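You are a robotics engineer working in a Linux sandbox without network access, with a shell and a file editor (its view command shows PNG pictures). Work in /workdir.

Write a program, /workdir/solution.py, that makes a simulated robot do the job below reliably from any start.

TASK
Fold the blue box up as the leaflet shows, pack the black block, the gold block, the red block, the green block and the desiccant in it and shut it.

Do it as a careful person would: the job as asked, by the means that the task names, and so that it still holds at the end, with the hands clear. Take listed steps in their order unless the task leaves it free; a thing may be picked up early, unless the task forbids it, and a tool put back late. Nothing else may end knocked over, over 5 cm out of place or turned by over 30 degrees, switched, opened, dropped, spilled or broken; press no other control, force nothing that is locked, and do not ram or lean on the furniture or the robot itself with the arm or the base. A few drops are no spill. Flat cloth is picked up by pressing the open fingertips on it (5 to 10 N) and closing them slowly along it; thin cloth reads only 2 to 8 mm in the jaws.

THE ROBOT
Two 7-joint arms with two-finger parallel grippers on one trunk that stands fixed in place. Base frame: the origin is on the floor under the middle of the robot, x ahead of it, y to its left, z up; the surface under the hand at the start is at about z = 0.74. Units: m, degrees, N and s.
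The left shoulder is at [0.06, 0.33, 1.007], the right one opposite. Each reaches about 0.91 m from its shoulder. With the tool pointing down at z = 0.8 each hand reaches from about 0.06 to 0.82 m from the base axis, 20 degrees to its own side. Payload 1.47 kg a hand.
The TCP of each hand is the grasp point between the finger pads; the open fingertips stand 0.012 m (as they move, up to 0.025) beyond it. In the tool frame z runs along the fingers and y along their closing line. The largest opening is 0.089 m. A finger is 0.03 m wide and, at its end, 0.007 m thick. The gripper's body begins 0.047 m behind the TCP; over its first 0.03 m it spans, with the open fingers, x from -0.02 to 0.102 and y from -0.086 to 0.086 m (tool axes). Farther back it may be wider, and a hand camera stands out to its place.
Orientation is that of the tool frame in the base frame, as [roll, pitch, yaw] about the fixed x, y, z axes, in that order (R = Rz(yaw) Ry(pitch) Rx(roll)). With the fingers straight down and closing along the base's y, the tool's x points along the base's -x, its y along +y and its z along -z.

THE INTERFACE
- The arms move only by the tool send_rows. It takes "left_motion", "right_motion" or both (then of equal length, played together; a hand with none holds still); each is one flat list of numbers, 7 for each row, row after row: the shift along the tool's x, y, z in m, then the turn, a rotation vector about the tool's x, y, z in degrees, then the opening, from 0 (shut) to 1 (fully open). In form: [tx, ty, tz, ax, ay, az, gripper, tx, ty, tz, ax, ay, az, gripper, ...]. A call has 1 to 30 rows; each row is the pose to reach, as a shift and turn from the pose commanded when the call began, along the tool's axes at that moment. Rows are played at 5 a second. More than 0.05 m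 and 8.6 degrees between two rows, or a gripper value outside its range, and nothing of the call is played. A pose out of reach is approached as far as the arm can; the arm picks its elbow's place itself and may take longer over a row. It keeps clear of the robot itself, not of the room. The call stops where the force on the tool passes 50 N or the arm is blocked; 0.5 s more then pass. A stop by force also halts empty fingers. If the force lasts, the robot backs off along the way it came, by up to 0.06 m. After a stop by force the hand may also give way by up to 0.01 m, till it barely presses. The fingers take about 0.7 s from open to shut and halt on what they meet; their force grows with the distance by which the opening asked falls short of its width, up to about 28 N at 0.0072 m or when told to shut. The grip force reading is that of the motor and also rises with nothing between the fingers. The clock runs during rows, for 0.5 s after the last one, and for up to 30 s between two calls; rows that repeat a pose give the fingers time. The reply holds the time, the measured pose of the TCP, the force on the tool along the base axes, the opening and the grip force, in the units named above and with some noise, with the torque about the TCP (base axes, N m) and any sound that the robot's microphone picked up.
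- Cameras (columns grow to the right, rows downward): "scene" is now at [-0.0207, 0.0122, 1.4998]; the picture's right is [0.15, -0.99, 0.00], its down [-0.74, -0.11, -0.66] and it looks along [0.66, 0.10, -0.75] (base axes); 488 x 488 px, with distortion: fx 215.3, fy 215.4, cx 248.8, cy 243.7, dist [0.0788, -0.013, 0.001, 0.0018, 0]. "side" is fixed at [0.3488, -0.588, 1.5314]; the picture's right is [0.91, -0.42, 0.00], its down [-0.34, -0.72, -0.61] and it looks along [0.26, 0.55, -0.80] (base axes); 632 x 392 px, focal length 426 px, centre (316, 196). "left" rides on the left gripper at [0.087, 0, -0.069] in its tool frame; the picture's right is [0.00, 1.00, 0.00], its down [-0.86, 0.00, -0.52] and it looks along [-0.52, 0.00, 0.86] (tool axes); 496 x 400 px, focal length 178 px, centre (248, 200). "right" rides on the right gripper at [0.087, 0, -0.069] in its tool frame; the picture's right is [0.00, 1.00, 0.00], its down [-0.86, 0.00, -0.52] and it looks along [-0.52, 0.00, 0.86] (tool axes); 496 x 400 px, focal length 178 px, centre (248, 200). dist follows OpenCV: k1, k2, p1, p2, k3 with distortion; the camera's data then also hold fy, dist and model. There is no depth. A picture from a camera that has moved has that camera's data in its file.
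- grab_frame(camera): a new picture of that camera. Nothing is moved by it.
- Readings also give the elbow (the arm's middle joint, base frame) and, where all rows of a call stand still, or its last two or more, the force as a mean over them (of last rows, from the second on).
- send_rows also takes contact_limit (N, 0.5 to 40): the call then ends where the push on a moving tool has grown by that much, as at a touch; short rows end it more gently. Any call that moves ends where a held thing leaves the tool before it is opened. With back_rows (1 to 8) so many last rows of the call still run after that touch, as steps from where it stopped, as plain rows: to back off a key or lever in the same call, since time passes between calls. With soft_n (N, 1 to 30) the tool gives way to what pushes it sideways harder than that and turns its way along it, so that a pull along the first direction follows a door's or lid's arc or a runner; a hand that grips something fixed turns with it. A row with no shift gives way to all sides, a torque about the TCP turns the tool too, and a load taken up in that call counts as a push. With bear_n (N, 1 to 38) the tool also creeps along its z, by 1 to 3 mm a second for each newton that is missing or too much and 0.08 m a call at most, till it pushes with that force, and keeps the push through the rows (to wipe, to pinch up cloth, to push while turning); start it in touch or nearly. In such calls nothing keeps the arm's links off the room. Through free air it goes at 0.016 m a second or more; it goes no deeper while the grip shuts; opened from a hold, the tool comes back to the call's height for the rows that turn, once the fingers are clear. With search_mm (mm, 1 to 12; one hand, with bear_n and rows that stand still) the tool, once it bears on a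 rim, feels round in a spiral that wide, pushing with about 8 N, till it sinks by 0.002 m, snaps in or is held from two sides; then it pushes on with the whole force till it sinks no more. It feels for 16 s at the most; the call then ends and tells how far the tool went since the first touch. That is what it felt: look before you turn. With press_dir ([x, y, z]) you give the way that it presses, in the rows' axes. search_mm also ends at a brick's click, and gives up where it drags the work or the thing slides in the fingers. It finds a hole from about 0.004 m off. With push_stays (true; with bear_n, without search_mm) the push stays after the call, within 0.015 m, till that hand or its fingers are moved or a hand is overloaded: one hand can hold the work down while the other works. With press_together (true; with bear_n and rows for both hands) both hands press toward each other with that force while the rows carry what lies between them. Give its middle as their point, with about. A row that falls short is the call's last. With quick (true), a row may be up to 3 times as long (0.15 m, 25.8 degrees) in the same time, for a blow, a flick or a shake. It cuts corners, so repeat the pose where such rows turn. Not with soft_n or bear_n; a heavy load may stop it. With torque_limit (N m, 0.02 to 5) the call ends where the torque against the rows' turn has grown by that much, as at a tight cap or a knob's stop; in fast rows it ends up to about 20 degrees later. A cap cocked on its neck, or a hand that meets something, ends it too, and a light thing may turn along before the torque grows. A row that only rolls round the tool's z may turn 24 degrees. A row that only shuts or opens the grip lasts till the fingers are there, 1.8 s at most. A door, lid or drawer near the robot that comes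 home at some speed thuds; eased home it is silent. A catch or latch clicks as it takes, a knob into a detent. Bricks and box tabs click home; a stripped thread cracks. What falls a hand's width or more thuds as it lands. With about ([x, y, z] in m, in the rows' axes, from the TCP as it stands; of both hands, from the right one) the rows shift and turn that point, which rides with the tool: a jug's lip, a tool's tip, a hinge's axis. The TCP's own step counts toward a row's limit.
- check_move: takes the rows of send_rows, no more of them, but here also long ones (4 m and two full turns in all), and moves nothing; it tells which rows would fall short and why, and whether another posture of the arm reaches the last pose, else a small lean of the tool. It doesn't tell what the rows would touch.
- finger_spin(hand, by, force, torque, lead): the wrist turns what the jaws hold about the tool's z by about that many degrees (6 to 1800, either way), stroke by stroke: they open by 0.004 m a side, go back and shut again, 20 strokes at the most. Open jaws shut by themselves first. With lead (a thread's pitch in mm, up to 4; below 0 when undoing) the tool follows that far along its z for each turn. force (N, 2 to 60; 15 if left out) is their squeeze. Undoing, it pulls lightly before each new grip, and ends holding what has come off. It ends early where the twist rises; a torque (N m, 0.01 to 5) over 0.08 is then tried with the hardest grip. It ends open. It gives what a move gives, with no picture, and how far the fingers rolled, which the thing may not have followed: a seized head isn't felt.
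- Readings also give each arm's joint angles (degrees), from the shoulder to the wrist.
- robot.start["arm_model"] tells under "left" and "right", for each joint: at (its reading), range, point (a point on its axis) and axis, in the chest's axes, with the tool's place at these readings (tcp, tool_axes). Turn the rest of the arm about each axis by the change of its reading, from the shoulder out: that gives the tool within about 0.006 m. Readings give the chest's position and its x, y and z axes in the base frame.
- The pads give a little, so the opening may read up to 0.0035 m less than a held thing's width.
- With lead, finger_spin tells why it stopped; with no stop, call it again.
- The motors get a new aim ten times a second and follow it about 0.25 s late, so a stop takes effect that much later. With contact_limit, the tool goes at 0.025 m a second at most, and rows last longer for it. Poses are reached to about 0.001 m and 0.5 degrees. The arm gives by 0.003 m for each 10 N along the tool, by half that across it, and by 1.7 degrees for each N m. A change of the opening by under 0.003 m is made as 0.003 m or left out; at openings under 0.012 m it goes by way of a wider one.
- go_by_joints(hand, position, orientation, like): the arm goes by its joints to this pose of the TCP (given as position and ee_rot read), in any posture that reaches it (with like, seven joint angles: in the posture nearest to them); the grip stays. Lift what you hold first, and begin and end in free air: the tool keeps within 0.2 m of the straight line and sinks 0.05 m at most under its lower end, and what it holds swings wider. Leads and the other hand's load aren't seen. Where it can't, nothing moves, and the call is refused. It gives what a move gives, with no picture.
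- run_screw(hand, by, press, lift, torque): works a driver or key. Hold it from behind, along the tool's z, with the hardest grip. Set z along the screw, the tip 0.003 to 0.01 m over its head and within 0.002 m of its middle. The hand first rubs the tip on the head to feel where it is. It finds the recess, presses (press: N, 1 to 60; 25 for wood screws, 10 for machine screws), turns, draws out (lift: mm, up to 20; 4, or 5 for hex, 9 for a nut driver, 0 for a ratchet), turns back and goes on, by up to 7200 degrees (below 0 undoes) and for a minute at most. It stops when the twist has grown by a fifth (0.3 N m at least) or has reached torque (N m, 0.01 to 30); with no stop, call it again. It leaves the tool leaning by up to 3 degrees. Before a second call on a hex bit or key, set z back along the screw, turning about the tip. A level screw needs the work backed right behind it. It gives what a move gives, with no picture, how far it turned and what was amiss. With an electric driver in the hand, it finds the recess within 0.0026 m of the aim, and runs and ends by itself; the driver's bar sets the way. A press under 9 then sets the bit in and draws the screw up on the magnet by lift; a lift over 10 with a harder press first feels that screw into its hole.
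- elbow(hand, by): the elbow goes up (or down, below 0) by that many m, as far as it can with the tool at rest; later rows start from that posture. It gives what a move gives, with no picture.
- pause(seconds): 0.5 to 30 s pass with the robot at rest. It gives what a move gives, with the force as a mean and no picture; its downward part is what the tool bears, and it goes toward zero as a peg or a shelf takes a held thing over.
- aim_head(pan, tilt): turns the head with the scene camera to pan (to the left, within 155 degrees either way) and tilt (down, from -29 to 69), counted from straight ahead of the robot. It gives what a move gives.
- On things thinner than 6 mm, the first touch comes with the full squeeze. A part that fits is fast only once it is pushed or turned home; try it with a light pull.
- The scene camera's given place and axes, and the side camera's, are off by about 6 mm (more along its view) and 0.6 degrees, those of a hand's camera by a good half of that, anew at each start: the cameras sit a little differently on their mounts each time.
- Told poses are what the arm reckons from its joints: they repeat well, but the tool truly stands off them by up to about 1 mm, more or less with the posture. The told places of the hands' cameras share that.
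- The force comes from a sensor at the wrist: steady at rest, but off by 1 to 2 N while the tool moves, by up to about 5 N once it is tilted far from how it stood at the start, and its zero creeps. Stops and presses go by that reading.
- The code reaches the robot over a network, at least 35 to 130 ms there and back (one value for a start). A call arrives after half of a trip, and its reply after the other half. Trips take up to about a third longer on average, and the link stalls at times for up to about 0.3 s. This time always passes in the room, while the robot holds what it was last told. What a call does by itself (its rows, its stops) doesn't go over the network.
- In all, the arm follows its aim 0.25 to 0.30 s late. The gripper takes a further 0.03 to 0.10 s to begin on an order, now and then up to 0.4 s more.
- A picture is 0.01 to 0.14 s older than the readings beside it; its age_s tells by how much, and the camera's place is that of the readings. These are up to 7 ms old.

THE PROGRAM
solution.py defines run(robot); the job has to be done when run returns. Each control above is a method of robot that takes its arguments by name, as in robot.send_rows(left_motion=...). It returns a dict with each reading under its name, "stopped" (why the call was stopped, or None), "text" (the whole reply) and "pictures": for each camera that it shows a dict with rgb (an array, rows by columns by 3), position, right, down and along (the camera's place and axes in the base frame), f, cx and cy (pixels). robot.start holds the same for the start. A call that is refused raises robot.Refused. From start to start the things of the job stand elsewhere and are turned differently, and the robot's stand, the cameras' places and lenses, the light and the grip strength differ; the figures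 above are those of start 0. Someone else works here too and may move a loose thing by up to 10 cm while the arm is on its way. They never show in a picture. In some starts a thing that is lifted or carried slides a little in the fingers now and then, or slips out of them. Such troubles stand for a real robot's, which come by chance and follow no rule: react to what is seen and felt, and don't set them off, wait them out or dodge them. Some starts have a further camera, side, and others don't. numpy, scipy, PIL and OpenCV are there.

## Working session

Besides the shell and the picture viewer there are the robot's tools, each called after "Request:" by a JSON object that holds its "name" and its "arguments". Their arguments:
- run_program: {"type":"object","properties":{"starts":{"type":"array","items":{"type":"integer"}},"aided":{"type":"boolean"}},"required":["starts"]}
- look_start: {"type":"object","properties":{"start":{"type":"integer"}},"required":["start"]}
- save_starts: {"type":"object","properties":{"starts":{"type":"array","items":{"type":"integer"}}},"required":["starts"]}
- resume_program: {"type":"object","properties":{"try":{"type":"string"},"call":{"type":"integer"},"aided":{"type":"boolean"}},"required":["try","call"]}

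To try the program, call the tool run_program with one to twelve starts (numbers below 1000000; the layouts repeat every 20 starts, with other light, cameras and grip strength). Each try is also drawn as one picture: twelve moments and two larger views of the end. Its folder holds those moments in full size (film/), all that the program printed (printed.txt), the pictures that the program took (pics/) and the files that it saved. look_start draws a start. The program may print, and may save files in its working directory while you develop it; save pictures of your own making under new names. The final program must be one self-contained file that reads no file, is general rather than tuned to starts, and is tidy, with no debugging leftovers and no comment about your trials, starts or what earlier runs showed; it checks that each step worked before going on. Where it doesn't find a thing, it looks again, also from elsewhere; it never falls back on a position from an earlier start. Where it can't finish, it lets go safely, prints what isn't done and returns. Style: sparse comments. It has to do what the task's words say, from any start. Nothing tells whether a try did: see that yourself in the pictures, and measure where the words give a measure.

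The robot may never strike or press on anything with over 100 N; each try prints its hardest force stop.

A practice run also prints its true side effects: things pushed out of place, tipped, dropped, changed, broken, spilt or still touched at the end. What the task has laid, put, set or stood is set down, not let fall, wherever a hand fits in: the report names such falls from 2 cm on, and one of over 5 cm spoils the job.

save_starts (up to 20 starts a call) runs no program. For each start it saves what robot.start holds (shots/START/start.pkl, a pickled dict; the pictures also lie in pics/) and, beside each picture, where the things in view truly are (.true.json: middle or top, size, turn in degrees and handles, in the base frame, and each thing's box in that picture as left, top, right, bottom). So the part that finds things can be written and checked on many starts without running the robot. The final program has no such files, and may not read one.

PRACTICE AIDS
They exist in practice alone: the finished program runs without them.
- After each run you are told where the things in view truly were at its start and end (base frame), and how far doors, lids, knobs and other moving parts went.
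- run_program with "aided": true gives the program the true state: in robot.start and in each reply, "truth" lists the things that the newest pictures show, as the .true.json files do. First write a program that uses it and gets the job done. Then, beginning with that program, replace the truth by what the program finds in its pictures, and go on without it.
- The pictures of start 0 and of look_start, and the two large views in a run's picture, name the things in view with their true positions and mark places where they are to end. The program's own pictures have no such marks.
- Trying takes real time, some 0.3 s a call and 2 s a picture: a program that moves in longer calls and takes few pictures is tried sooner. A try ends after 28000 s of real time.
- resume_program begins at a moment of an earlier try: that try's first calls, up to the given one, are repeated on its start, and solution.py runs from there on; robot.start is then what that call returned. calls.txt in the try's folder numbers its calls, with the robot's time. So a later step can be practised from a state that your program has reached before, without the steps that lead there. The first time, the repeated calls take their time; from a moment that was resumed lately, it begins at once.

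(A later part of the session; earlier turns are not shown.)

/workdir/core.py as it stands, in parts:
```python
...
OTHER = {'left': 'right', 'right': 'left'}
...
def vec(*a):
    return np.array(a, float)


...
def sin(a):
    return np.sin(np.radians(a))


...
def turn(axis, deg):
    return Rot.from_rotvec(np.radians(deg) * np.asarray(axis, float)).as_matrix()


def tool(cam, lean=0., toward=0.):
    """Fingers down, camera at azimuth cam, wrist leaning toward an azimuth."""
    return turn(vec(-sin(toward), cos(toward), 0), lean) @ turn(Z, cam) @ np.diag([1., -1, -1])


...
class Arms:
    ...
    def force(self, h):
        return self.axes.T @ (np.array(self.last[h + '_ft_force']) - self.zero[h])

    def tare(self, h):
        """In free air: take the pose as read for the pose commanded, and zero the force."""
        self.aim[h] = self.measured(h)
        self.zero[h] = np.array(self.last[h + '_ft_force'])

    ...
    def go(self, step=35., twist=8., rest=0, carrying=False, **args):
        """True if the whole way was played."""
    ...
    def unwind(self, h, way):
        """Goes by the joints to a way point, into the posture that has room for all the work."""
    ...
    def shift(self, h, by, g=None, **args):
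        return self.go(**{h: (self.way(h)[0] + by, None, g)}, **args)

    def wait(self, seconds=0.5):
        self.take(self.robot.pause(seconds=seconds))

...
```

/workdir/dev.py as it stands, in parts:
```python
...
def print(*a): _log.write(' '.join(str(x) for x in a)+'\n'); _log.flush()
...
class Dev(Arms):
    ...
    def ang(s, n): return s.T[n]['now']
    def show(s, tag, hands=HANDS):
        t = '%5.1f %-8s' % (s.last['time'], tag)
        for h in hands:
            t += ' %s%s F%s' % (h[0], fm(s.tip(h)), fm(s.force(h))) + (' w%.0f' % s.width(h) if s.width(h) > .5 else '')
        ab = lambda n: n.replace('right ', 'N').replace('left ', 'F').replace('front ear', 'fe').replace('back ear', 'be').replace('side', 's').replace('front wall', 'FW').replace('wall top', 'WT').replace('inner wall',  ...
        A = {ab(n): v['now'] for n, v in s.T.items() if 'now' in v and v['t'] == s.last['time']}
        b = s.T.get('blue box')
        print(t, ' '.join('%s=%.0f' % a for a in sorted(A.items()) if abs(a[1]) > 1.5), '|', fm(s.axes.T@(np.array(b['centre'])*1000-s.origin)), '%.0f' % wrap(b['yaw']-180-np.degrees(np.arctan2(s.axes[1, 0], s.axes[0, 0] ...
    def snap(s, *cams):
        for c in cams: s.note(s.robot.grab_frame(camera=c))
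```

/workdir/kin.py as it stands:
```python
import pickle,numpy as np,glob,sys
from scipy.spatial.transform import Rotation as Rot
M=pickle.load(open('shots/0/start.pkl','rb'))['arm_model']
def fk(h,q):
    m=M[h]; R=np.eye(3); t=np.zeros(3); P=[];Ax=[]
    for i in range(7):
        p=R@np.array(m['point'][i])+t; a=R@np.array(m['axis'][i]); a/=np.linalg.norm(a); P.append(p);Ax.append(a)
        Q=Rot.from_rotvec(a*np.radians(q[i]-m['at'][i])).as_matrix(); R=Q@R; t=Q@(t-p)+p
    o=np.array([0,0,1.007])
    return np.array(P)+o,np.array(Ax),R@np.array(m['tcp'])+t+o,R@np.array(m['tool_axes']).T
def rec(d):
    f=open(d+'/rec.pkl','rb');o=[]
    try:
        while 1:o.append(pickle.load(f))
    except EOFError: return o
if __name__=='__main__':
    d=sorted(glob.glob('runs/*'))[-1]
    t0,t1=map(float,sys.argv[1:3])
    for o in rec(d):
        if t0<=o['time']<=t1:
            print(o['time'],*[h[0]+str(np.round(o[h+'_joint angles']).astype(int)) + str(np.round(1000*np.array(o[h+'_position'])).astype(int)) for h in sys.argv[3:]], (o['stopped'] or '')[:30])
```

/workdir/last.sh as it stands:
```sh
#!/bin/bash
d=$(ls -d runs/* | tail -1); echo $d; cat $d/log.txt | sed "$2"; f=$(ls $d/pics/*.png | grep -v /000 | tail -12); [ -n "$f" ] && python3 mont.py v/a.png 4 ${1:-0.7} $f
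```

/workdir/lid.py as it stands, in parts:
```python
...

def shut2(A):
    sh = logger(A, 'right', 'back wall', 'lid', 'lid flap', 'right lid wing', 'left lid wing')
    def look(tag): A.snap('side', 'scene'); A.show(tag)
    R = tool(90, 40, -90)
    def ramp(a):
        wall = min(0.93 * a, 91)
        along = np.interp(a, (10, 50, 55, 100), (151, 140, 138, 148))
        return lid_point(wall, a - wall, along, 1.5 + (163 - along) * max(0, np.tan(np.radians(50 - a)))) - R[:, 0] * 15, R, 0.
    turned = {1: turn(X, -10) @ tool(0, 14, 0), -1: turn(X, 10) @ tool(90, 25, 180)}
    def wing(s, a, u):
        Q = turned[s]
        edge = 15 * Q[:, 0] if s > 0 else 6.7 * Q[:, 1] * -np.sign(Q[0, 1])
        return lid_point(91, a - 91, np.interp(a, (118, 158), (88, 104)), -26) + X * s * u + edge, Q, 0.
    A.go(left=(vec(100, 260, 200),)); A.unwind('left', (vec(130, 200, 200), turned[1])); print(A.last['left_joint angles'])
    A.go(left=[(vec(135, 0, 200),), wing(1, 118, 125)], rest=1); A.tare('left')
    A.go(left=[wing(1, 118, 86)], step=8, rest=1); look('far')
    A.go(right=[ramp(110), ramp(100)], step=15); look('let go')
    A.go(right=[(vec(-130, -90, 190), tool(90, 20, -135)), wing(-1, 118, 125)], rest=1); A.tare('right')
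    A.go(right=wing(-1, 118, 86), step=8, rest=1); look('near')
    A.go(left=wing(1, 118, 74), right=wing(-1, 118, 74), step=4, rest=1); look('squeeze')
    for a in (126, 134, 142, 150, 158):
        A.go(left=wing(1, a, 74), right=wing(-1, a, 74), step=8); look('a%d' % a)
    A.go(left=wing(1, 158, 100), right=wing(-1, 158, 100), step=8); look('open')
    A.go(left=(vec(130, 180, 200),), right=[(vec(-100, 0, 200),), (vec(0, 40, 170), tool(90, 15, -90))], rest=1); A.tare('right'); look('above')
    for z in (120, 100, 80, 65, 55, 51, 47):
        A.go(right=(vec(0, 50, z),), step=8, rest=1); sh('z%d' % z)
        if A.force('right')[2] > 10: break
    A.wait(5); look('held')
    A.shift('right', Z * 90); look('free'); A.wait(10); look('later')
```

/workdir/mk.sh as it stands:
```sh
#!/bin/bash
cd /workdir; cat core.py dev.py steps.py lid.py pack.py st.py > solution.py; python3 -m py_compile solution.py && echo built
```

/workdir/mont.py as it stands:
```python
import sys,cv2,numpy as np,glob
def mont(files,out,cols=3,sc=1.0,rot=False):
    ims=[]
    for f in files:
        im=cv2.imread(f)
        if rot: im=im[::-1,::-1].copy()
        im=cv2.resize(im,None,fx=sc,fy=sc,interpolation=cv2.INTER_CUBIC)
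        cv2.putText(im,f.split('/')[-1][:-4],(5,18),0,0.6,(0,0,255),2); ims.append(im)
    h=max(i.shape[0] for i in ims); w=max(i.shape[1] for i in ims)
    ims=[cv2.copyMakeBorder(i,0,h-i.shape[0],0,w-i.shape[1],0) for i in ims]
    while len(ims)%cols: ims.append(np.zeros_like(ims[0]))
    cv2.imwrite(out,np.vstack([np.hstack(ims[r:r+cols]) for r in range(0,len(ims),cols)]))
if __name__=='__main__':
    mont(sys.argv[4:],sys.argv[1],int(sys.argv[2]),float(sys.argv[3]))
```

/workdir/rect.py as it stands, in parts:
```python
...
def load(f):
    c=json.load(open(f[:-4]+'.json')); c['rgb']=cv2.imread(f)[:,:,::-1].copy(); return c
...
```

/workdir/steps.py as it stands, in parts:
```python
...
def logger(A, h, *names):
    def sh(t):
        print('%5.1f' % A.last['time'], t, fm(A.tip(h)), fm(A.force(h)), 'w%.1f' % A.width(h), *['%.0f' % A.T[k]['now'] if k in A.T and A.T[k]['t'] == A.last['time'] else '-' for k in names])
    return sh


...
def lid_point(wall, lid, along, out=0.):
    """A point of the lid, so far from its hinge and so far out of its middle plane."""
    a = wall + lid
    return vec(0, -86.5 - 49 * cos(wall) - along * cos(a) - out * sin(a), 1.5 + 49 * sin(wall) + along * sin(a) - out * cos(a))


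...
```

```bash
cd /workdir && ./last.sh 0.7 's/ [FN][bf]e=[0-9]*//g; s/ [IWF][WT]=[0-9]*//g'
```

```text
runs/052_start12
538.4 start    l[130 100 201] F[-0.3 0.2 -0.5] r[-0.5 -28 173] F[-0.3 -0.8 1.0] BW=91 Fs=90 Fw=40 Ns=90 Nw=40 flap=98 lid=28 | [0.0 0.0 1.0] 0  
[0.0, 55.5, 9.9, 33.3, 2.0, 105.6, 0.7]
   !! 546.5 ['left hand out of reach, approached as far as the arm can: row 4 (row 4: the arm is stretched; short by 0.034 m and 0.0 degrees)']
551.3 far      l[103 -19.8 113] F[3.1 4.3 0.9] r[0.6 -30 174] F[-0.2 -3.3 1.3] BW=60 Fs=90 Fw=18 Nw=40 flap=98 lid=64 | [-1.9 -1.2 1.0] -3  
553.0 let go   l[100 -23 112] F[-0.1 -0.1 0.5] r[-0.2 -73 187] F[-0.1 -0.4 -0.2] BW=65 Fs=90 Fw=33 Nw=40 flap=98 lid=43 | [-1.9 -1.2 1.0] -3  
557.5 near     l[101 -22 112] F[-0.1 0.4 0.5] r[-92 -21 113] F[-0.2 0.2 0.2] Fs=90 Fw=33 Ns=90 Nw=40 flap=98 lid=29 | [-1.9 -1.2 1.0] -3  
559.1 squeeze  l[88 -23 112] F[-0.3 0.2 0.1] r[-79 -21 113] F[-0.2 0.3 0.0] Fs=90 Fw=33 Ns=90 Nw=40 flap=98 lid=29 | [-1.9 -1.2 1.0] -3  
560.3 a126     l[88 -11.9 106] F[-0.3 0.2 0.5] r[-80 -10.5 106] F[-0.0 0.1 0.1] Fs=90 Fw=33 Ns=90 Nw=40 lid=29 | [-1.9 -1.2 1.0] -3  
561.5 a134     l[89 -2.8 97] F[-0.4 -0.0 0.5] r[-80 -1.1 98] F[-0.3 -0.1 0.4] Fs=90 Fw=33 Ns=90 Nw=40 | [-1.9 -1.2 1.0] -3  
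562.8 a142     l[89 5.9 86] F[-0.2 0.1 0.6] r[-80 7.9 88] F[-0.2 -0.2 0.5] Fs=90 Fw=33 Ns=90 Nw=40 | [-1.9 -1.2 1.0] -3  
564.0 a150     l[89 13.8 75] F[0.1 0.4 0.4] r[-80 15.4 75] F[-0.2 -0.2 0.5] Fs=90 Fw=33 Ns=90 Nw=40 | [-1.9 -1.2 1.0] -3  
565.1 a158     l[88 19.1 61] F[-0.3 0.1 0.1] r[-80 21 62] F[0.0 0.0 0.1] BW=45 Fs=90 Ns=90 Nw=40 | [-1.9 -1.2 1.0] -3  
566.8 open     l[114 19.5 62] F[-0.5 0.4 0.1] r[-106 21 63] F[-0.2 0.3 0.1] Fs=90 Fw=33 Ns=90 Nw=40 | [-1.9 -1.2 1.0] -3  
570.1 above    l[130 179 200] F[-0.2 0.1 0.2] r[0.6 41 170] F[0.0 0.0 0.0] Fs=90 Fw=33 Ns=90 Nw=40 flap=98 lid=29 | [-1.9 -1.2 1.0] -3  
572.5 z120 [-1.0 49 120] [0.1 0.0 0.3] w0.0 45 29 - - -
573.9 z100 [-0.8 49 100] [0.2 0.0 0.3] w0.0 45 29 - - -
575.3 z80 [-0.4 49 80] [0.2 -0.2 -0.1] w0.0 45 29 - - -
576.6 z65 [-0.2 49 65] [0.2 -0.2 0.3] w0.0 45 29 - - -
577.8 z55 [-0.3 49 55] [0.0 0.0 0.1] w0.0 45 29 - - -
578.8 z51 [-0.4 49 51] [0.1 0.0 0.2] w0.0 45 29 - - -
579.8 z47 [-0.3 49 47] [0.0 -0.3 0.1] w0.0 45 29 - - -
585.4 held     l[130 179 200] F[-0.1 -0.0 0.2] r[-0.3 49 47] F[0.0 -0.1 0.3] BW=45 Fs=90 Ns=90 lid=29 | [-1.9 -1.2 1.0] -3  
586.8 free     l[130 179 200] F[-0.2 0.1 0.1] r[-0.5 49 137] F[-0.1 -0.1 -0.1] Fs=90 Ns=90 flap=98 lid=29 | [-1.9 -1.2 1.0] -3  
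597.6 later    l[130 179 200] F[-0.2 0.1 0.1] r[-0.4 49 137] F[-0.0 0.1 0.1] Fs=90 Ns=90 flap=98 lid=29 | [-1.9 -1.2 1.0] -3  
```

```bash
cd /workdir && grep -n " 52[34]\.\| 525\." runs/050_start12/calls.txt | head; python3 - <<'EOF'
import json,glob,pickle,numpy as np
for n in range(20):
    T={}
    for f in glob.glob(f'shots/{n}/pics/*.true.json'):
        d=json.load(open(f)); d=d if isinstance(d,list) else d.get('things',d)
        for t in d: T[t['name']]=t
    b=T['blue box']; s=pickle.load(open(f'shots/{n}/start.pkl','rb'))
    print(n,b['centre'][:2],round((b['yaw'])%360-180),'side' in s['pictures'], [ (k[:2],round(T[k]['centre'][0]*1000),round(T[k]['centre'][1]*1000)) for k in ('black block','gold block','red block','green block','desiccant') if k in T])
EOF
```

```text
306:306 523.0 s send_rows
307:307 524.0 s send_rows
308:308 524.1 s grab_frame
0 [0.521, -0.017] -33 True [('bl', 739, 100), ('go', 771, 278), ('re', 743, 29), ('gr', 738, -87), ('de', 691, -180)]
1 [0.372, 0.158] -2 True [('bl', 627, 390), ('go', 587, 58), ('re', 538, 341), ('gr', 584, -19), ('de', 578, -96)]
2 [0.479, -0.141] -1 True [('bl', 626, 98), ('go', 653, 12), ('re', 689, -64), ('gr', 659, -206), ('de', 738, -330)]
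3 [0.41, 0.049] -23 True [('bl', 599, 310), ('go', 586, 229), ('re', 638, -222), ('gr', 593, -60), ('de', 583, 4)]
4 [0.564, -0.011] -13 True [('bl', 782, 258), ('go', 787, 107), ('re', 795, 27), ('gr', 787, -62), ('de', 786, -203)]
5 [0.476, 0.2] -14 True [('bl', 640, 52), ('go', 628, 136), ('re', 659, 326), ('gr', 644, -15), ('de', 615, -115)]
6 [0.506, -0.086] -4 True [('bl', 696, 237), ('go', 676, 106), ('re', 690, -49), ('gr', 673, -130), ('de', 663, -277)]
7 [0.43, -0.003] -21 True [('bl', 580, 226), ('go', 632, 47), ('re', 635, 152), ('gr', 645, -73), ('de', 599, -242)]
8 [0.415, 0.079] -4 True [('bl', 720, 317), ('go', 627, 192), ('re', 629, -72), ('gr', 634, 87), ('de', 578, -148)]
9 [0.576, 0.147] -10 True [('bl', 795, 248), ('go', 733, 114), ('re', 762, -262), ('gr', 721, 15), ('de', 741, -127)]
10 [0.46, 0.015] -11 True [('bl', 695, 240), ('go', 617, 202), ('re', 639, -275), ('gr', 642, -90), ('de', 627, 78)]
11 [0.411, -0.061] -24 True [('bl', 625, 131), ('go', 636, 9), ('re', 627, -303), ('gr', 637, -115), ('de', 596, -231)]
12 [0.525, 0.058] -5 True [('bl', 732, 325), ('go', 730, 235), ('re', 747, 68), ('gr', 732, -123), ('de', 752, -53)]
13 [0.434, -0.059] 16 True [('bl', 633, 175), ('go', 629, 89), ('re', 636, -21), ('gr', 633, -107), ('de', 642, -295)]
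14 [0.507, 0.053] -14 True [('bl', 773, 323), ('go', 696, 101), ('re', 708, 22), ('gr', 708, -211), ('de', 668, -81)]
15 [0.582, 0.046] -8 True [('bl', 802, 330), ('go', 803, 139), ('re', 771, 8), ('gr', 770, -65), ('de', 722, -139)]
16 [0.417, 0.09] -10 True [('bl', 786, 303), ('go', 619, 245), ('re', 644, 173), ('gr', 628, -26), ('de', 558, -171)]
17 [0.594, 0.075] -16 True [('bl', 801, 211), ('go', 792, 107), ('re', 793, 9), ('gr', 789, -62), ('de', 779, -177)]
18 [0.497, -0.004] 12 True [('bl', 670, 124), ('go', 695, 24), ('re', 700, -67), ('gr', 693, -258), ('de', 703, -139)]
19 [0.526, 0.065] -12 True [('bl', 716, 178), ('go', 713, -179), ('re', 789, 192), ('gr', 740, -52), ('de', 632, -298)]
```

```bash
cd /workdir && python3 - <<'EOF'
s=open('lid.py').read()
s=s[:s.index('def shut2')]+'''def shut2(A, far='right'):
    near = OTHER[far]
    sh = logger(A, 'right', 'back wall', 'lid', 'lid flap', 'right lid wing', 'left lid wing')
    def look(tag): A.snap('side', 'scene'); A.show(tag)
    own = {'left': -1, 'right': 1}
    turned = {1: turn(X, own[far] * 22) @ tool(0, 12, 0), -1: turn(X, own[near] * 15) @ tool(180, 14, 180)}
    w0, l0 = A.ang('back wall'), A.ang('lid')
    def at(s, a, t, clear=0., up=0.):
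        Q = turned[s]
        wall = np.interp(a, (w0 + l0, 100), (w0, 91))
        along = np.interp(a, (15, 100, 158), (98, 102, 110))
        depth = 41 * sin(min(t, 80)) - 13
        u = 77.5 + np.interp(t, (0, 40, 60, 78, 100), (41, 31.4, 20.5, 8.5, -3)) + 1.5 + np.interp(t, (60, 90), (-3, 0)) + clear
        return lid_point(wall, a - wall, along, -depth) + X * s * u + 15 * Q[:, 0] + Z * up, Q, 0.
    both = lambda pts, **k: A.go(**{far: [at(1, *p) for p in pts], near: [at(-1, *p) for p in pts]}, **k)
    a0 = w0 + l0
    A.go(left=(vec(100, 260, 200),)); A.unwind('left', (vec(-60, 200, 170), tool(-100))); print(A.last['left_joint angles'])
    A.go(left=(vec(-130, 100, 170), turned[-1]), right=[(vec(0, -260, 170), tool(45)), (vec(130, -230, 170), turned[1])])
    both([(a0, 40, 10, 100)], rest=1); A.tare('left'); A.tare('right')
    both([(a0, 40, 10, 20), (a0, 40, 10)], step=15); look('beside')
    both([(a0, t) for t in range(40, 101, 10)], step=6, rest=1); look('squeeze')
    for a in (40, 70, 100, 120, 135, 145, 156):
        both([(x, 100) for x in np.linspace(a0, a, 7)[1:]], step=12); a0 = a; look('a%d' % a)
    both([(a0, 100, 25)], step=8); look('open')
    both([(a0, 100, 25, 130)]); look('clear')
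    A.go(left=(vec(-130, 180, 200),), right=[(vec(0, 40, 170), tool(90, 15, -90))], rest=1); A.tare('right'); look('above')
    for z in (120, 100, 80, 65, 55, 51, 47):
        A.go(right=(vec(0, 50, z),), step=8, rest=1); sh('z%d' % z)
        if A.force('right')[2] > 10: break
    A.wait(5); look('held')
    A.shift('right', Z * 90); look('free'); A.wait(10); look('later')
'''
open('lid.py','w').write(s)
EOF
./mk.sh
```

```text
built
```

Request:
{"name": "resume_program", "arguments": {"try": "050_start12", "call": 308, "aided": true}}

```text
start 12: the program ran to its end; ended at 595 s after 58 calls; force stops 0; side effects: none; picture: runs/053_start12/film.png
truly, at the start (base frame, m): blue box middle [0.525, 0.058, 0.741], turned 175.0 degrees; black block middle [0.732, 0.325, 0.758], turned 167.0 degrees; blue box inside top [0.525, 0.057, 0.743], turned 175.0 degrees; gold block middle [0.73, 0.235, 0.758], turned -101.0 degrees; red block middle [0.747, 0.068, 0.758], turned -102.0 degrees; green block middle [0.732, -0.123, 0.758], turned 12.0 degrees; desiccant middle [0.752, -0.053, 0.754], turned -65.0 degrees; blue box right lid wing middle [0.41, -0.153, 0.741], turned to 0.0 degrees (shut 90.0, open 0.0); blue box lid middle [0.506, -0.158, 0.741], turned to 0.0 degrees (shut 90.0, open 0.0); blue box right back ear middle [0.409, -0.043, 0.741], turned to 0.0 degrees (shut 90.0, open 0.0); blue box back wall middle [0.515, -0.053, 0.741], turned to -0.0 degrees (shut 90.0, open 0.0); blue box lid flap middle [0.497, -0.259, 0.741], turned to 0.0 degrees (shut 90.0, open 0.0); blue box left lid wing middle [0.601, -0.17, 0.741], turned to 0.0 degrees (shut 90.0, open 0.0); blue box right front ear middle [0.429, 0.18, 0.741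], turned to -0.0 degrees (shut 90.0, open 0.0); blue box left back ear middle [0.621, -0.061, 0.741], turned to 0.0 degrees (shut 90.0, open 0.0); blue box right side middle [0.419, 0.068, 0.741], turned to 0.0 degrees (shut 90.0, open 0.0)
truly, at the end (base frame, m): blue box middle [0.527, 0.062, 0.741], turned 175.0 degrees; black block middle [0.569, 0.089, 0.761], turned 175.0 degrees; blue box inside top [0.527, 0.06, 0.743], turned 175.0 degrees; gold block middle [0.562, 0.02, 0.761], turned -95.0 degrees; red block middle [0.523, 0.093, 0.761], turned -94.0 degrees; green block middle [0.517, 0.023, 0.761], turned -4.0 degrees; desiccant middle [0.48, 0.062, 0.757], turned -46.0 degrees; blue box wall top middle [0.534, 0.145, 0.79], turned to 93.8 degrees (shut 90.0, open 0.0); blue box lid middle [0.527, 0.057, 0.787], turned to 92.0 degrees (shut 90.0, open 0.0); blue box inner wall middle [0.534, 0.141, 0.766], turned to 85.4 degrees (shut 90.0, open 0.0); blue box lid flap middle [0.533, 0.134, 0.764], turned to 98.7 degrees (shut 90.0, open 0.0); blue box front wall middle [0.534, 0.148, 0.766], turned to 89.4 degrees (shut 90.0, open 0.0); blue box left lid wing middle [0.604, 0.053, 0.768], turned to 87.8 degrees (shut 90.0, open 0.0); blue box right lid wing middle [0.449, 0.066, 0.768], turned to 87.8 degrees (shut 90.0, open 0.0); blue box left side middle [0.609, 0.055, 0.766], turned to 89.6 degrees (shut 90.0, open 0.0); blue box right side middle [0.446, 0.068, 0.766], turned to 89.6 degrees (shut 90.0, open 0.0)
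truly, parts that move: blue box right lid wing turns from 90 (shut) to 0 (open) degrees: 0 at the start, 0 to 90.7 on the way, 87.8 at the end; blue box lid turns from 90 (shut) to 0 (open) degrees: 0 at the start, 0 to 92 on the way, 92 at the end; blue box right back ear turns from 90 (shut) to 0 (open) degrees: 0 at the start, 0 to 91.8 on the way, 91.7 at the end; blue box back wall turns from 90 (shut) to 0 (open) degrees: -0 at the start, -0 to 83.1 on the way, 83.1 at the end; blue box lid flap turns from 90 (shut) to 0 (open) degrees: 0 at the start, 0 to 101.4 on the way, 98.7 at the end; blue box left lid wing turns from 90 (shut) to 0 (open) degrees: 0 at the start, 0 to 94 on the way, 87.8 at the end; blue box right front ear turns from 90 (shut) to 0 (open) degrees: -0 at the start, -0 to -0 on the way, -0 at the end; blue box left back ear turns from 90 (shut) to 0 (open) degrees: 0 at the start, 0 to 92 on the way, 92 at the end
```

```bash
cd /workdir && ./last.sh 0.7 's/ [FN][bf]e=[0-9]*//g; s/ [IWF][WT]=[0-9]*//g'
```

```text
runs/053_start12
524.1 start    l[130 100 200] F[-0.3 0.1 -0.2] r[-0.4 -263 172] F[0.0 0.0 0.3] w53 BW=8 Fs=90 Fw=40 Nw=40 flap=98 lid=7 | [0.0 0.0 1.0] 0  
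[-40.6, 63.5, 95.3, 99.0, 116.9, -90.7, 134.6]
541.5 beside   l[-132 -227 44] F[0.1 0.0 0.2] r[132 -225 44] F[0.3 0.2 0.3] BW=8 Fw=40 Nw=40 flap=98 lid=7 | [0.0 0.0 1.0] 0  
544.7 squeeze  l[-93 -224 58] F[-5.2 0.9 0.9] r[93 -221 58] F[5.4 -0.5 0.2] BW=8 Fw=92 Ns=90 Nw=84 flap=98 lid=7 | [0.0 0.0 1.0] 0  
546.7 a40      l[-93 -187 108] F[-3.8 -0.6 -1.1] r[92 -185 110] F[4.7 0.5 0.2] BW=31 Fs=90 Fw=94 Ns=90 Nw=85 flap=98 lid=9 | [-0.1 1.0 1.0] 0  
549.9 a70      l[-93 -120 144] F[-3.2 -0.5 -1.2] r[92 -117 146] F[4.1 0.1 -0.3] BW=56 Fs=90 Fw=93 Ns=90 Nw=88 flap=98 lid=14 | [-0.1 1.0 1.0] 0  
553.1 a100     l[-93 -42 142] F[-3.3 -0.5 -1.0] r[92 -40 143] F[4.2 -0.5 0.1] BW=83 Fs=90 Fw=91 Ns=90 Nw=89 flap=98 lid=18 | [-0.1 1.0 1.0] 0  
555.1 a120     l[-93 -10.7 124] F[-3.2 -1.0 0.1] r[93 -8.6 125] F[3.5 -0.5 0.5] Fs=90 Fw=90 Ns=90 Nw=89 flap=98 lid=27 | [-0.1 1.0 1.0] 0  
557.1 a135     l[-92 7.3 103] F[-3.0 -1.2 -0.4] r[93 9.0 104] F[3.4 -1.0 0.9] Fs=90 Fw=90 Ns=90 Nw=90 flap=98 lid=41 | [-0.1 1.0 1.0] 0  
559.0 a145     l[-92 17.3 87] F[-3.1 -1.2 -0.3] r[93 18.7 88] F[3.6 -0.9 1.0] Fs=90 Fw=89 Ns=90 Nw=90 flap=98 lid=50 | [-0.1 1.0 1.0] 0  
561.0 a156     l[-92 24 67] F[-3.4 -1.3 0.2] r[93 26 68] F[3.0 -0.8 1.3] Fs=90 Fw=89 Ns=90 Nw=91 flap=98 lid=61 | [-0.1 1.0 1.0] 0  
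562.6 open     l[-117 25 67] F[0.1 -0.3 0.3] r[116 27 67] F[0.4 -0.1 0.4] Fs=90 Fw=88 Ns=90 Nw=88 flap=98 lid=61 | [-0.1 1.0 1.0] 0  
564.2 clear    l[-117 25 197] F[-0.7 -0.1 0.3] r[116 27 197] F[0.5 0.3 -0.2] Fs=90 Fw=88 Ns=90 Nw=88 flap=98 lid=61 | [-0.1 1.0 1.0] 0  
567.6 above    l[-132 180 199] F[0.0 -0.2 0.2] r[0.4 41 169] F[0.0 0.0 0.0] Fs=90 Fw=88 Ns=90 Nw=88 flap=98 lid=61 | [-0.1 1.0 1.0] 0  
570.1 z120 [0.5 50 121] [0.4 0.5 1.7] w0.0 - 63 98 88 88
571.5 z100 [0.2 49 100] [0.6 0.2 0.0] w0.0 - 70 98 88 88
572.9 z80 [0.3 49 80] [0.5 -0.1 0.6] w0.0 - 78 98 88 88
574.1 z65 [-0.4 49 65] [0.4 0.6 1.0] w0.0 - 85 98 88 88
575.3 z55 [0.5 49 56] [0.2 0.8 2.2] w0.0 - 89 98 88 88
576.4 z51 [0.5 49 51] [0.3 0.3 1.2] w0.0 - 92 98 88 88
577.4 z47 [0.6 49 51] [-1.5 -1.3 5.8] w0.0 - 92 98 88 88
583.0 held     l[-132 180 199] F[-0.1 -0.2 0.1] r[0.7 50 51] F[-1.3 -1.4 5.7] Fs=90 Fw=88 Ns=90 Nw=88 flap=99 lid=92 | [-0.1 1.0 1.0] 0  
584.3 free     l[-132 180 199] F[0.1 -0.2 0.1] r[0.0 49 137] F[0.6 -0.3 -0.6] Fs=90 Fw=88 Ns=90 Nw=88 flap=99 lid=92 | [-0.1 1.0 1.0] 0  
595.1 later    l[-132 180 199] F[0.0 -0.5 0.1] r[-0.2 50 137] F[0.2 0.0 -0.4] Fs=90 Fw=88 Ns=90 Nw=88 flap=99 lid=92 | [-0.1 1.0 1.0] 0  
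```

```bash
cd /workdir && f=$(ls runs/053_start12/pics/*side.png | tail -13 | head -12); python3 mont.py v/a.png 4 0.7 $f
```

```text
(no output)
```

View /workdir/v/a.png

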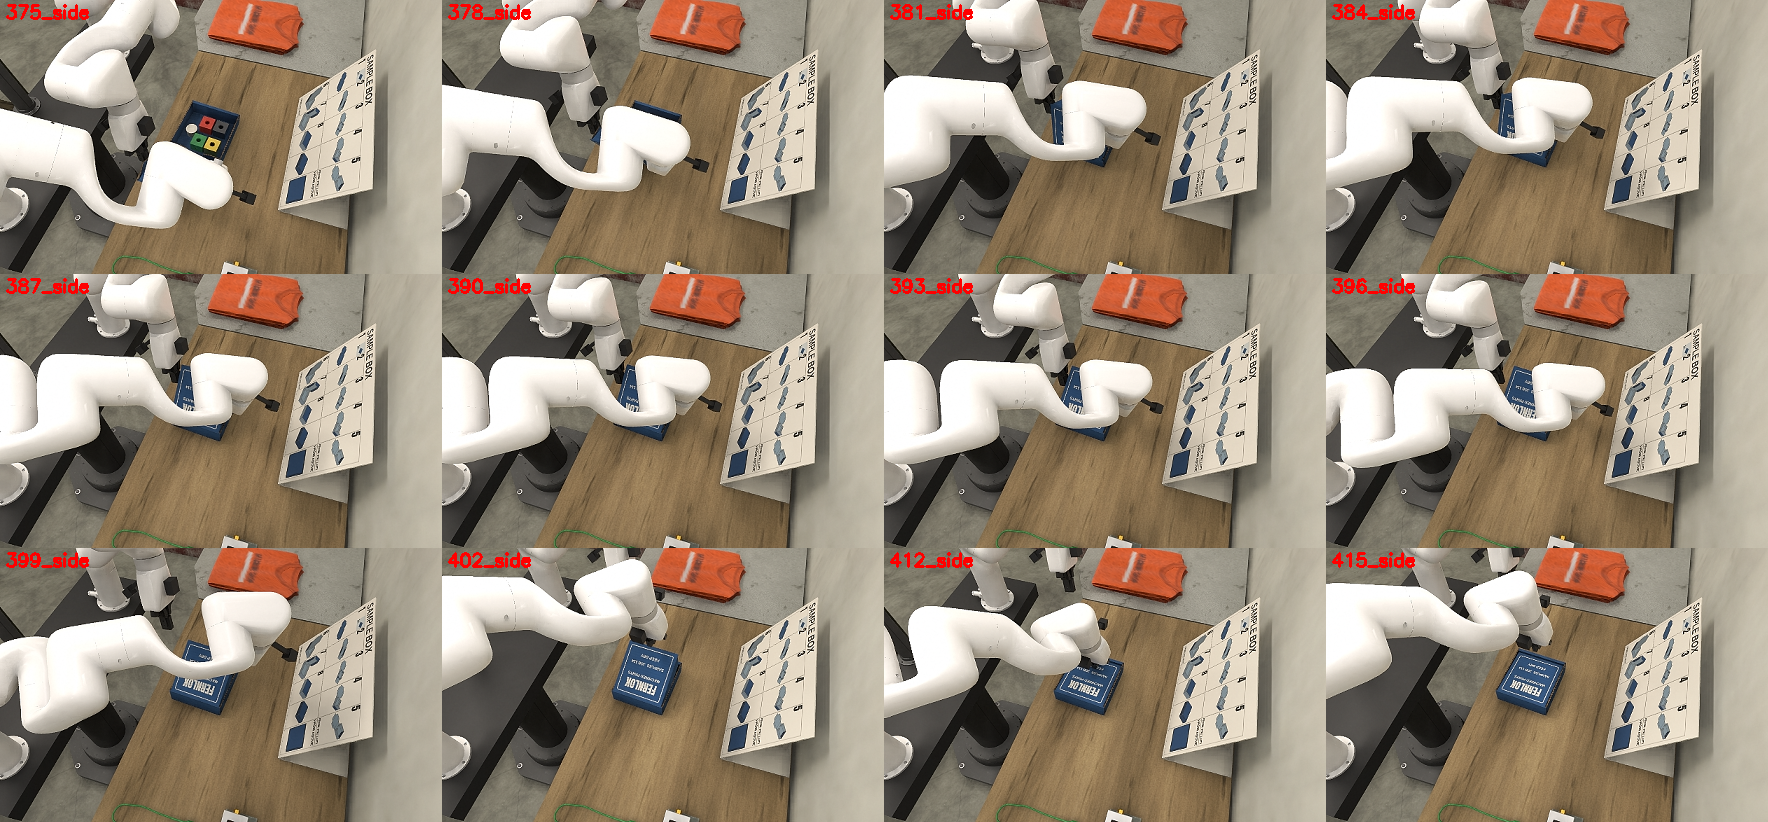

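```bash
cd /workdir && python3 - <<'EOF'
from kin import *
np.set_printoptions(precision=3,suppress=True)
for h in ('left','right'):
    P,A,t,R=fk(h,[0]*7); print(h,P[:5].round(3).tolist(),A[:3].round(2).tolist(),t)
import pickle
for n in (0,1,6,9):
    s=pickle.load(open(f'shots/{n}/start.pkl','rb')); print(s['left_elbow'],s['right_elbow'],s['chest axes'][0],s['chest position'],s['head pan, tilt'], s['arm_model']['left']['point'][0])
EOF
python3 mont.py v/a.png 4 0.9 shots/{0,2,5,6,9,11,13,17}/pics/000_scene.png
```

```text
left [[0.06, 0.33, 1.007], [0.06, 0.33, 1.007], [0.06, 0.33, 1.3], [0.112, 0.33, 1.3], [0.035, 0.33, 1.643]] [[0.0, 0.0, -1.0], [0.0, 1.0, 0.0], [0.0, 0.0, -1.0]] [-0.041  0.33   1.889]
right [[0.06, -0.33, 1.007], [0.06, -0.33, 1.007], [0.06, -0.33, 1.3], [0.112, -0.33, 1.3], [0.035, -0.33, 1.642]] [[0.0, 0.0, 1.0], [0.0, 1.0, 0.0], [0.0, -0.0, 1.0]] [-0.041 -0.33   1.889]
[0.204, 0.455, 1.236] [0.0829, -0.4439, 1.2811] [1.0, 0.0004, 0.0] [-0.0001, 0.0001, 1.0071] [8.6, 48.5] [0.06, 0.33, 0.0]
[0.0992, 0.232, 1.2852] [0.1011, -0.303, 1.301] [1.0, 0.0004, 0.0] [0.0, -0.0002, 1.0069] [15.1, 54.7] [0.06, 0.33, 0.0]
[0.133, 0.3818, 1.2908] [0.0639, -0.4839, 1.262] [1.0, 0.0004, 0.0] [0.0003, 0.0, 1.0071] [-10.4, 40.9] [0.06, 0.33, 0.0]
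[-0.001, 0.393, 1.292] [0.2302, -0.4592, 1.2149] [1.0, 0.0004, 0.0] [-0.0001, -0.0, 1.0068] [-8.7, 44.8] [0.06, 0.33, 0.0]
```

View /workdir/v/a.png

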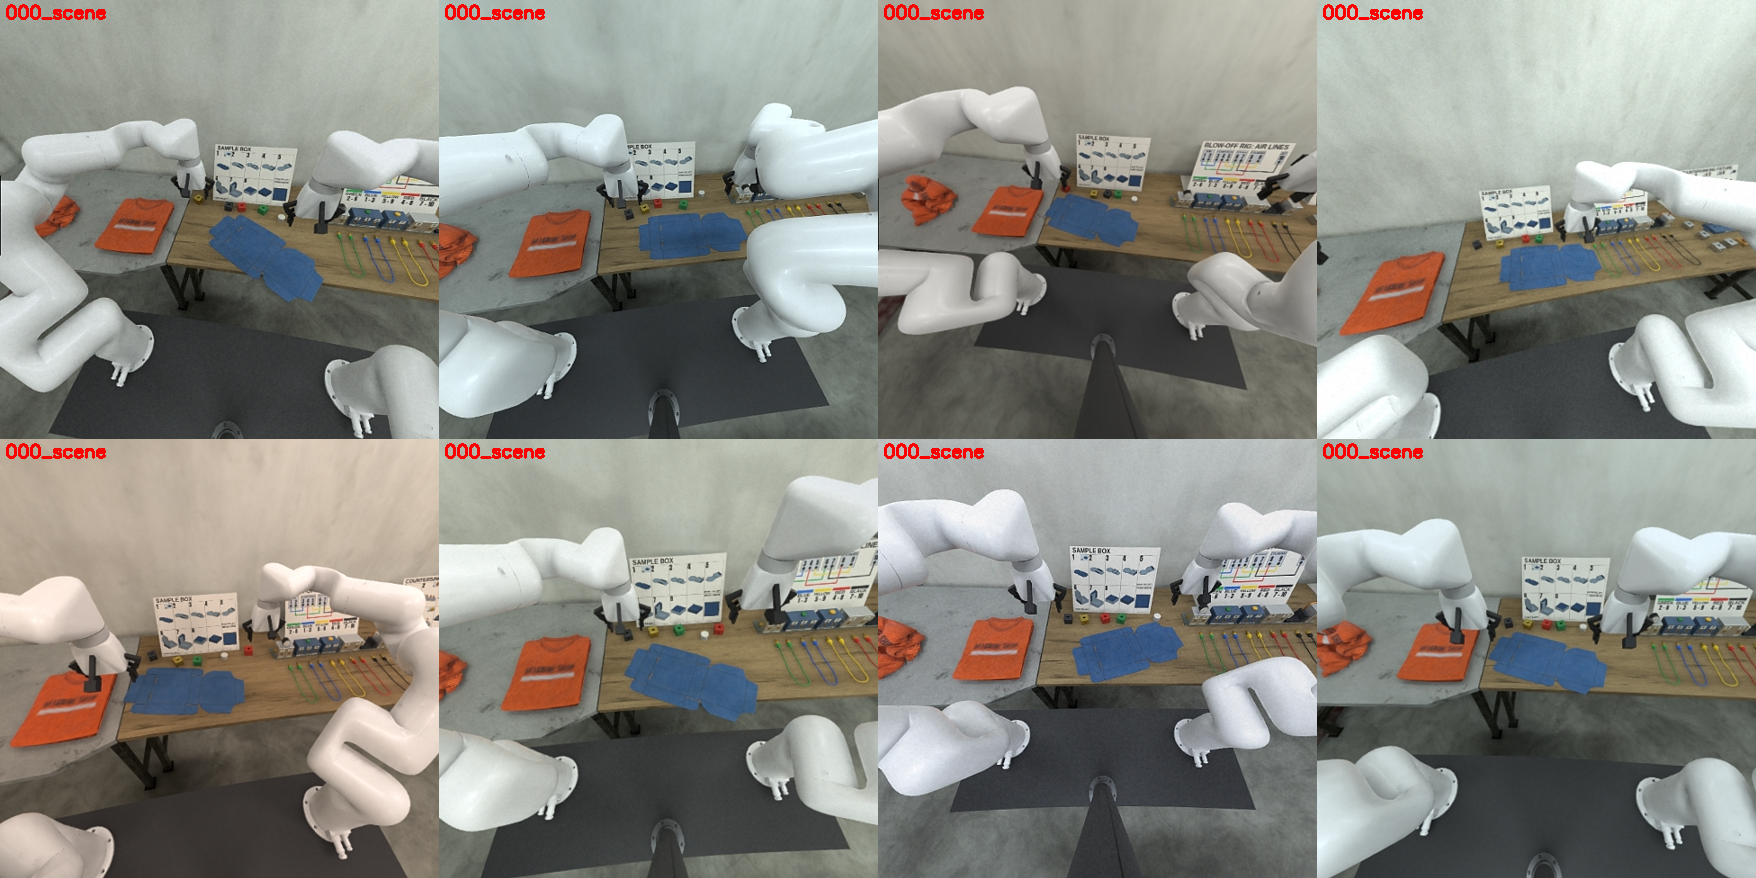

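```bash
cd /workdir && ls runs/0{38,47,48,49}_start12/pics/*_{left,right}.png | grep -v /000 | tr '\n' ' '; python3 mont.py v/a.png 3 1.2 $(ls runs/049_start12/pics/*_{left,right}.png | grep -v /000 | head -6)
```

```text
runs/038_start12/pics/346_right.png runs/038_start12/pics/347_left.png runs/047_start12/pics/243_left.png runs/047_start12/pics/268_left.png runs/048_start12/pics/235_left.png runs/048_start12/pics/241_left.png runs/048_start12/pics/277_left.png runs/048_start12/pics/282_left.png runs/049_start12/pics/284_left.png runs/049_start12/pics/289_left.png runs/049_start12/pics/290_right.png runs/049_start12/pics/301_left.png runs/049_start12/pics/311_left.png runs/049_start12/pics/322_left.png runs/049_start12/pics/334_right.png runs/049_start12/pics/346_left.png ls: cannot access 'runs/047_start12/pics/*_right.png': No such file or directory
ls: cannot access 'runs/048_start12/pics/*_right.png': No such file or directory
```

View /workdir/v/a.png

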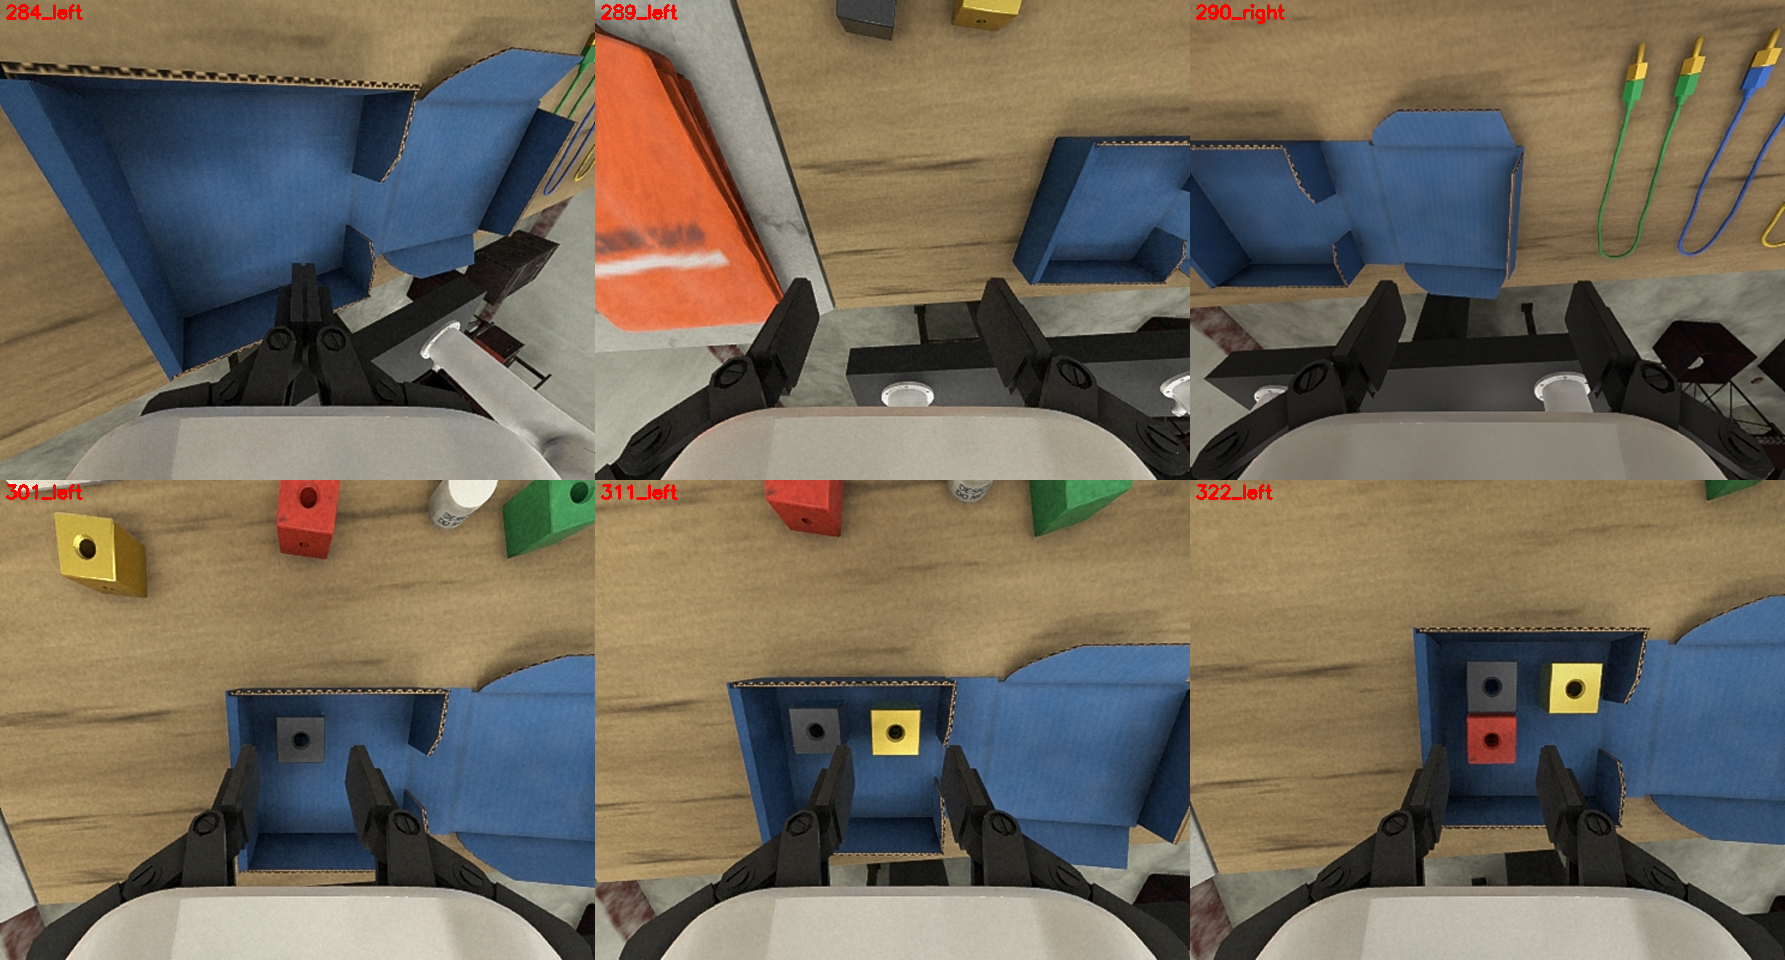

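```bash
cd /workdir && python3 - <<'EOF'
import pickle,numpy as np,cv2,json,glob
ims=[]
for n in range(20):
    s=pickle.load(open(f'shots/{n}/start.pkl','rb'))
    if n<6: print(n,{k:(v['rgb'].shape[:2],round(v['f'],1),v.get('model'),v.get('dist')) for k,v in s['pictures'].items() if k!='side'})
    p=s['pictures']['scene']
    xs,ys=np.meshgrid(np.arange(1000,150,-4.),np.arange(650,-700,-4.),indexing='ij')
    P=np.stack([xs,ys,xs*0+740],-1).reshape(-1,3)-1000*np.array(p['position'])
    C=P@np.array([p['right'],p['down'],p['along']]).T
    K=np.array([[p['f'],0,p['cx']],[0,p.get('fy',p['f']),p['cy']],[0,0,1]])
    uv=cv2.projectPoints(C,np.zeros(3),np.zeros(3),K,np.array(p.get('dist',[0]*5),float))[0].reshape(*xs.shape,2).astype('f4')
    im=cv2.remap(p['rgb'],uv[...,0],uv[...,1],cv2.INTER_LINEAR)[...,::-1].copy()
    for x in (200,300,400,500): cv2.line(im,(0,(1000-x)//4),(12,(1000-x)//4),(0,0,255),1)
    cv2.putText(im,str(n),(14,14),0,.5,(0,0,255),2)
    ims.append(im)
print(list(s['pictures']['left'].keys()))
cv2.imwrite('v/a.png',np.vstack([np.hstack(ims[i:i+5]) for i in range(0,20,5)]))
EOF
```

```text
0 {'scene': ((488, 488), 215.3, 'radial', array([ 0.0788, -0.013 ,  0.001 ,  0.0018,  0.    ])), 'right': ((400, 496), 177.9, None, None), 'left': ((400, 496), 177.9, None, None)}
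1 {'scene': ((488, 488), 179.5, 'radial', array([ 0.0788, -0.013 ,  0.001 ,  0.0018,  0.    ])), 'right': ((400, 496), 177.9, None, None), 'left': ((400, 496), 177.9, None, None)}
2 {'scene': ((488, 488), 199.7, 'radial', array([ 0.0788, -0.013 ,  0.001 ,  0.0018,  0.    ])), 'right': ((400, 496), 177.9, None, None), 'left': ((400, 496), 177.9, None, None)}
3 {'scene': ((488, 488), 181.0, 'radial', array([ 0.0788, -0.013 ,  0.001 ,  0.0018,  0.    ])), 'right': ((400, 496), 177.9, None, None), 'left': ((400, 496), 177.9, None, None)}
4 {'scene': ((488, 488), 190.0, 'radial', array([ 0.0788, -0.013 ,  0.001 ,  0.0018,  0.    ])), 'right': ((400, 496), 177.9, None, None), 'left': ((400, 496), 177.9, None, None)}
5 {'scene': ((488, 488), 173.0, 'radial', array([ 0.0788, -0.013 ,  0.001 ,  0.0018,  0.    ])), 'right': ((400, 496), 177.9, None, None), 'left': ((400, 496), 177.9, None, None)}
['position', 'right', 'down', 'along', 'f', 'cx', 'cy', 'age_s', 'rgb']
```

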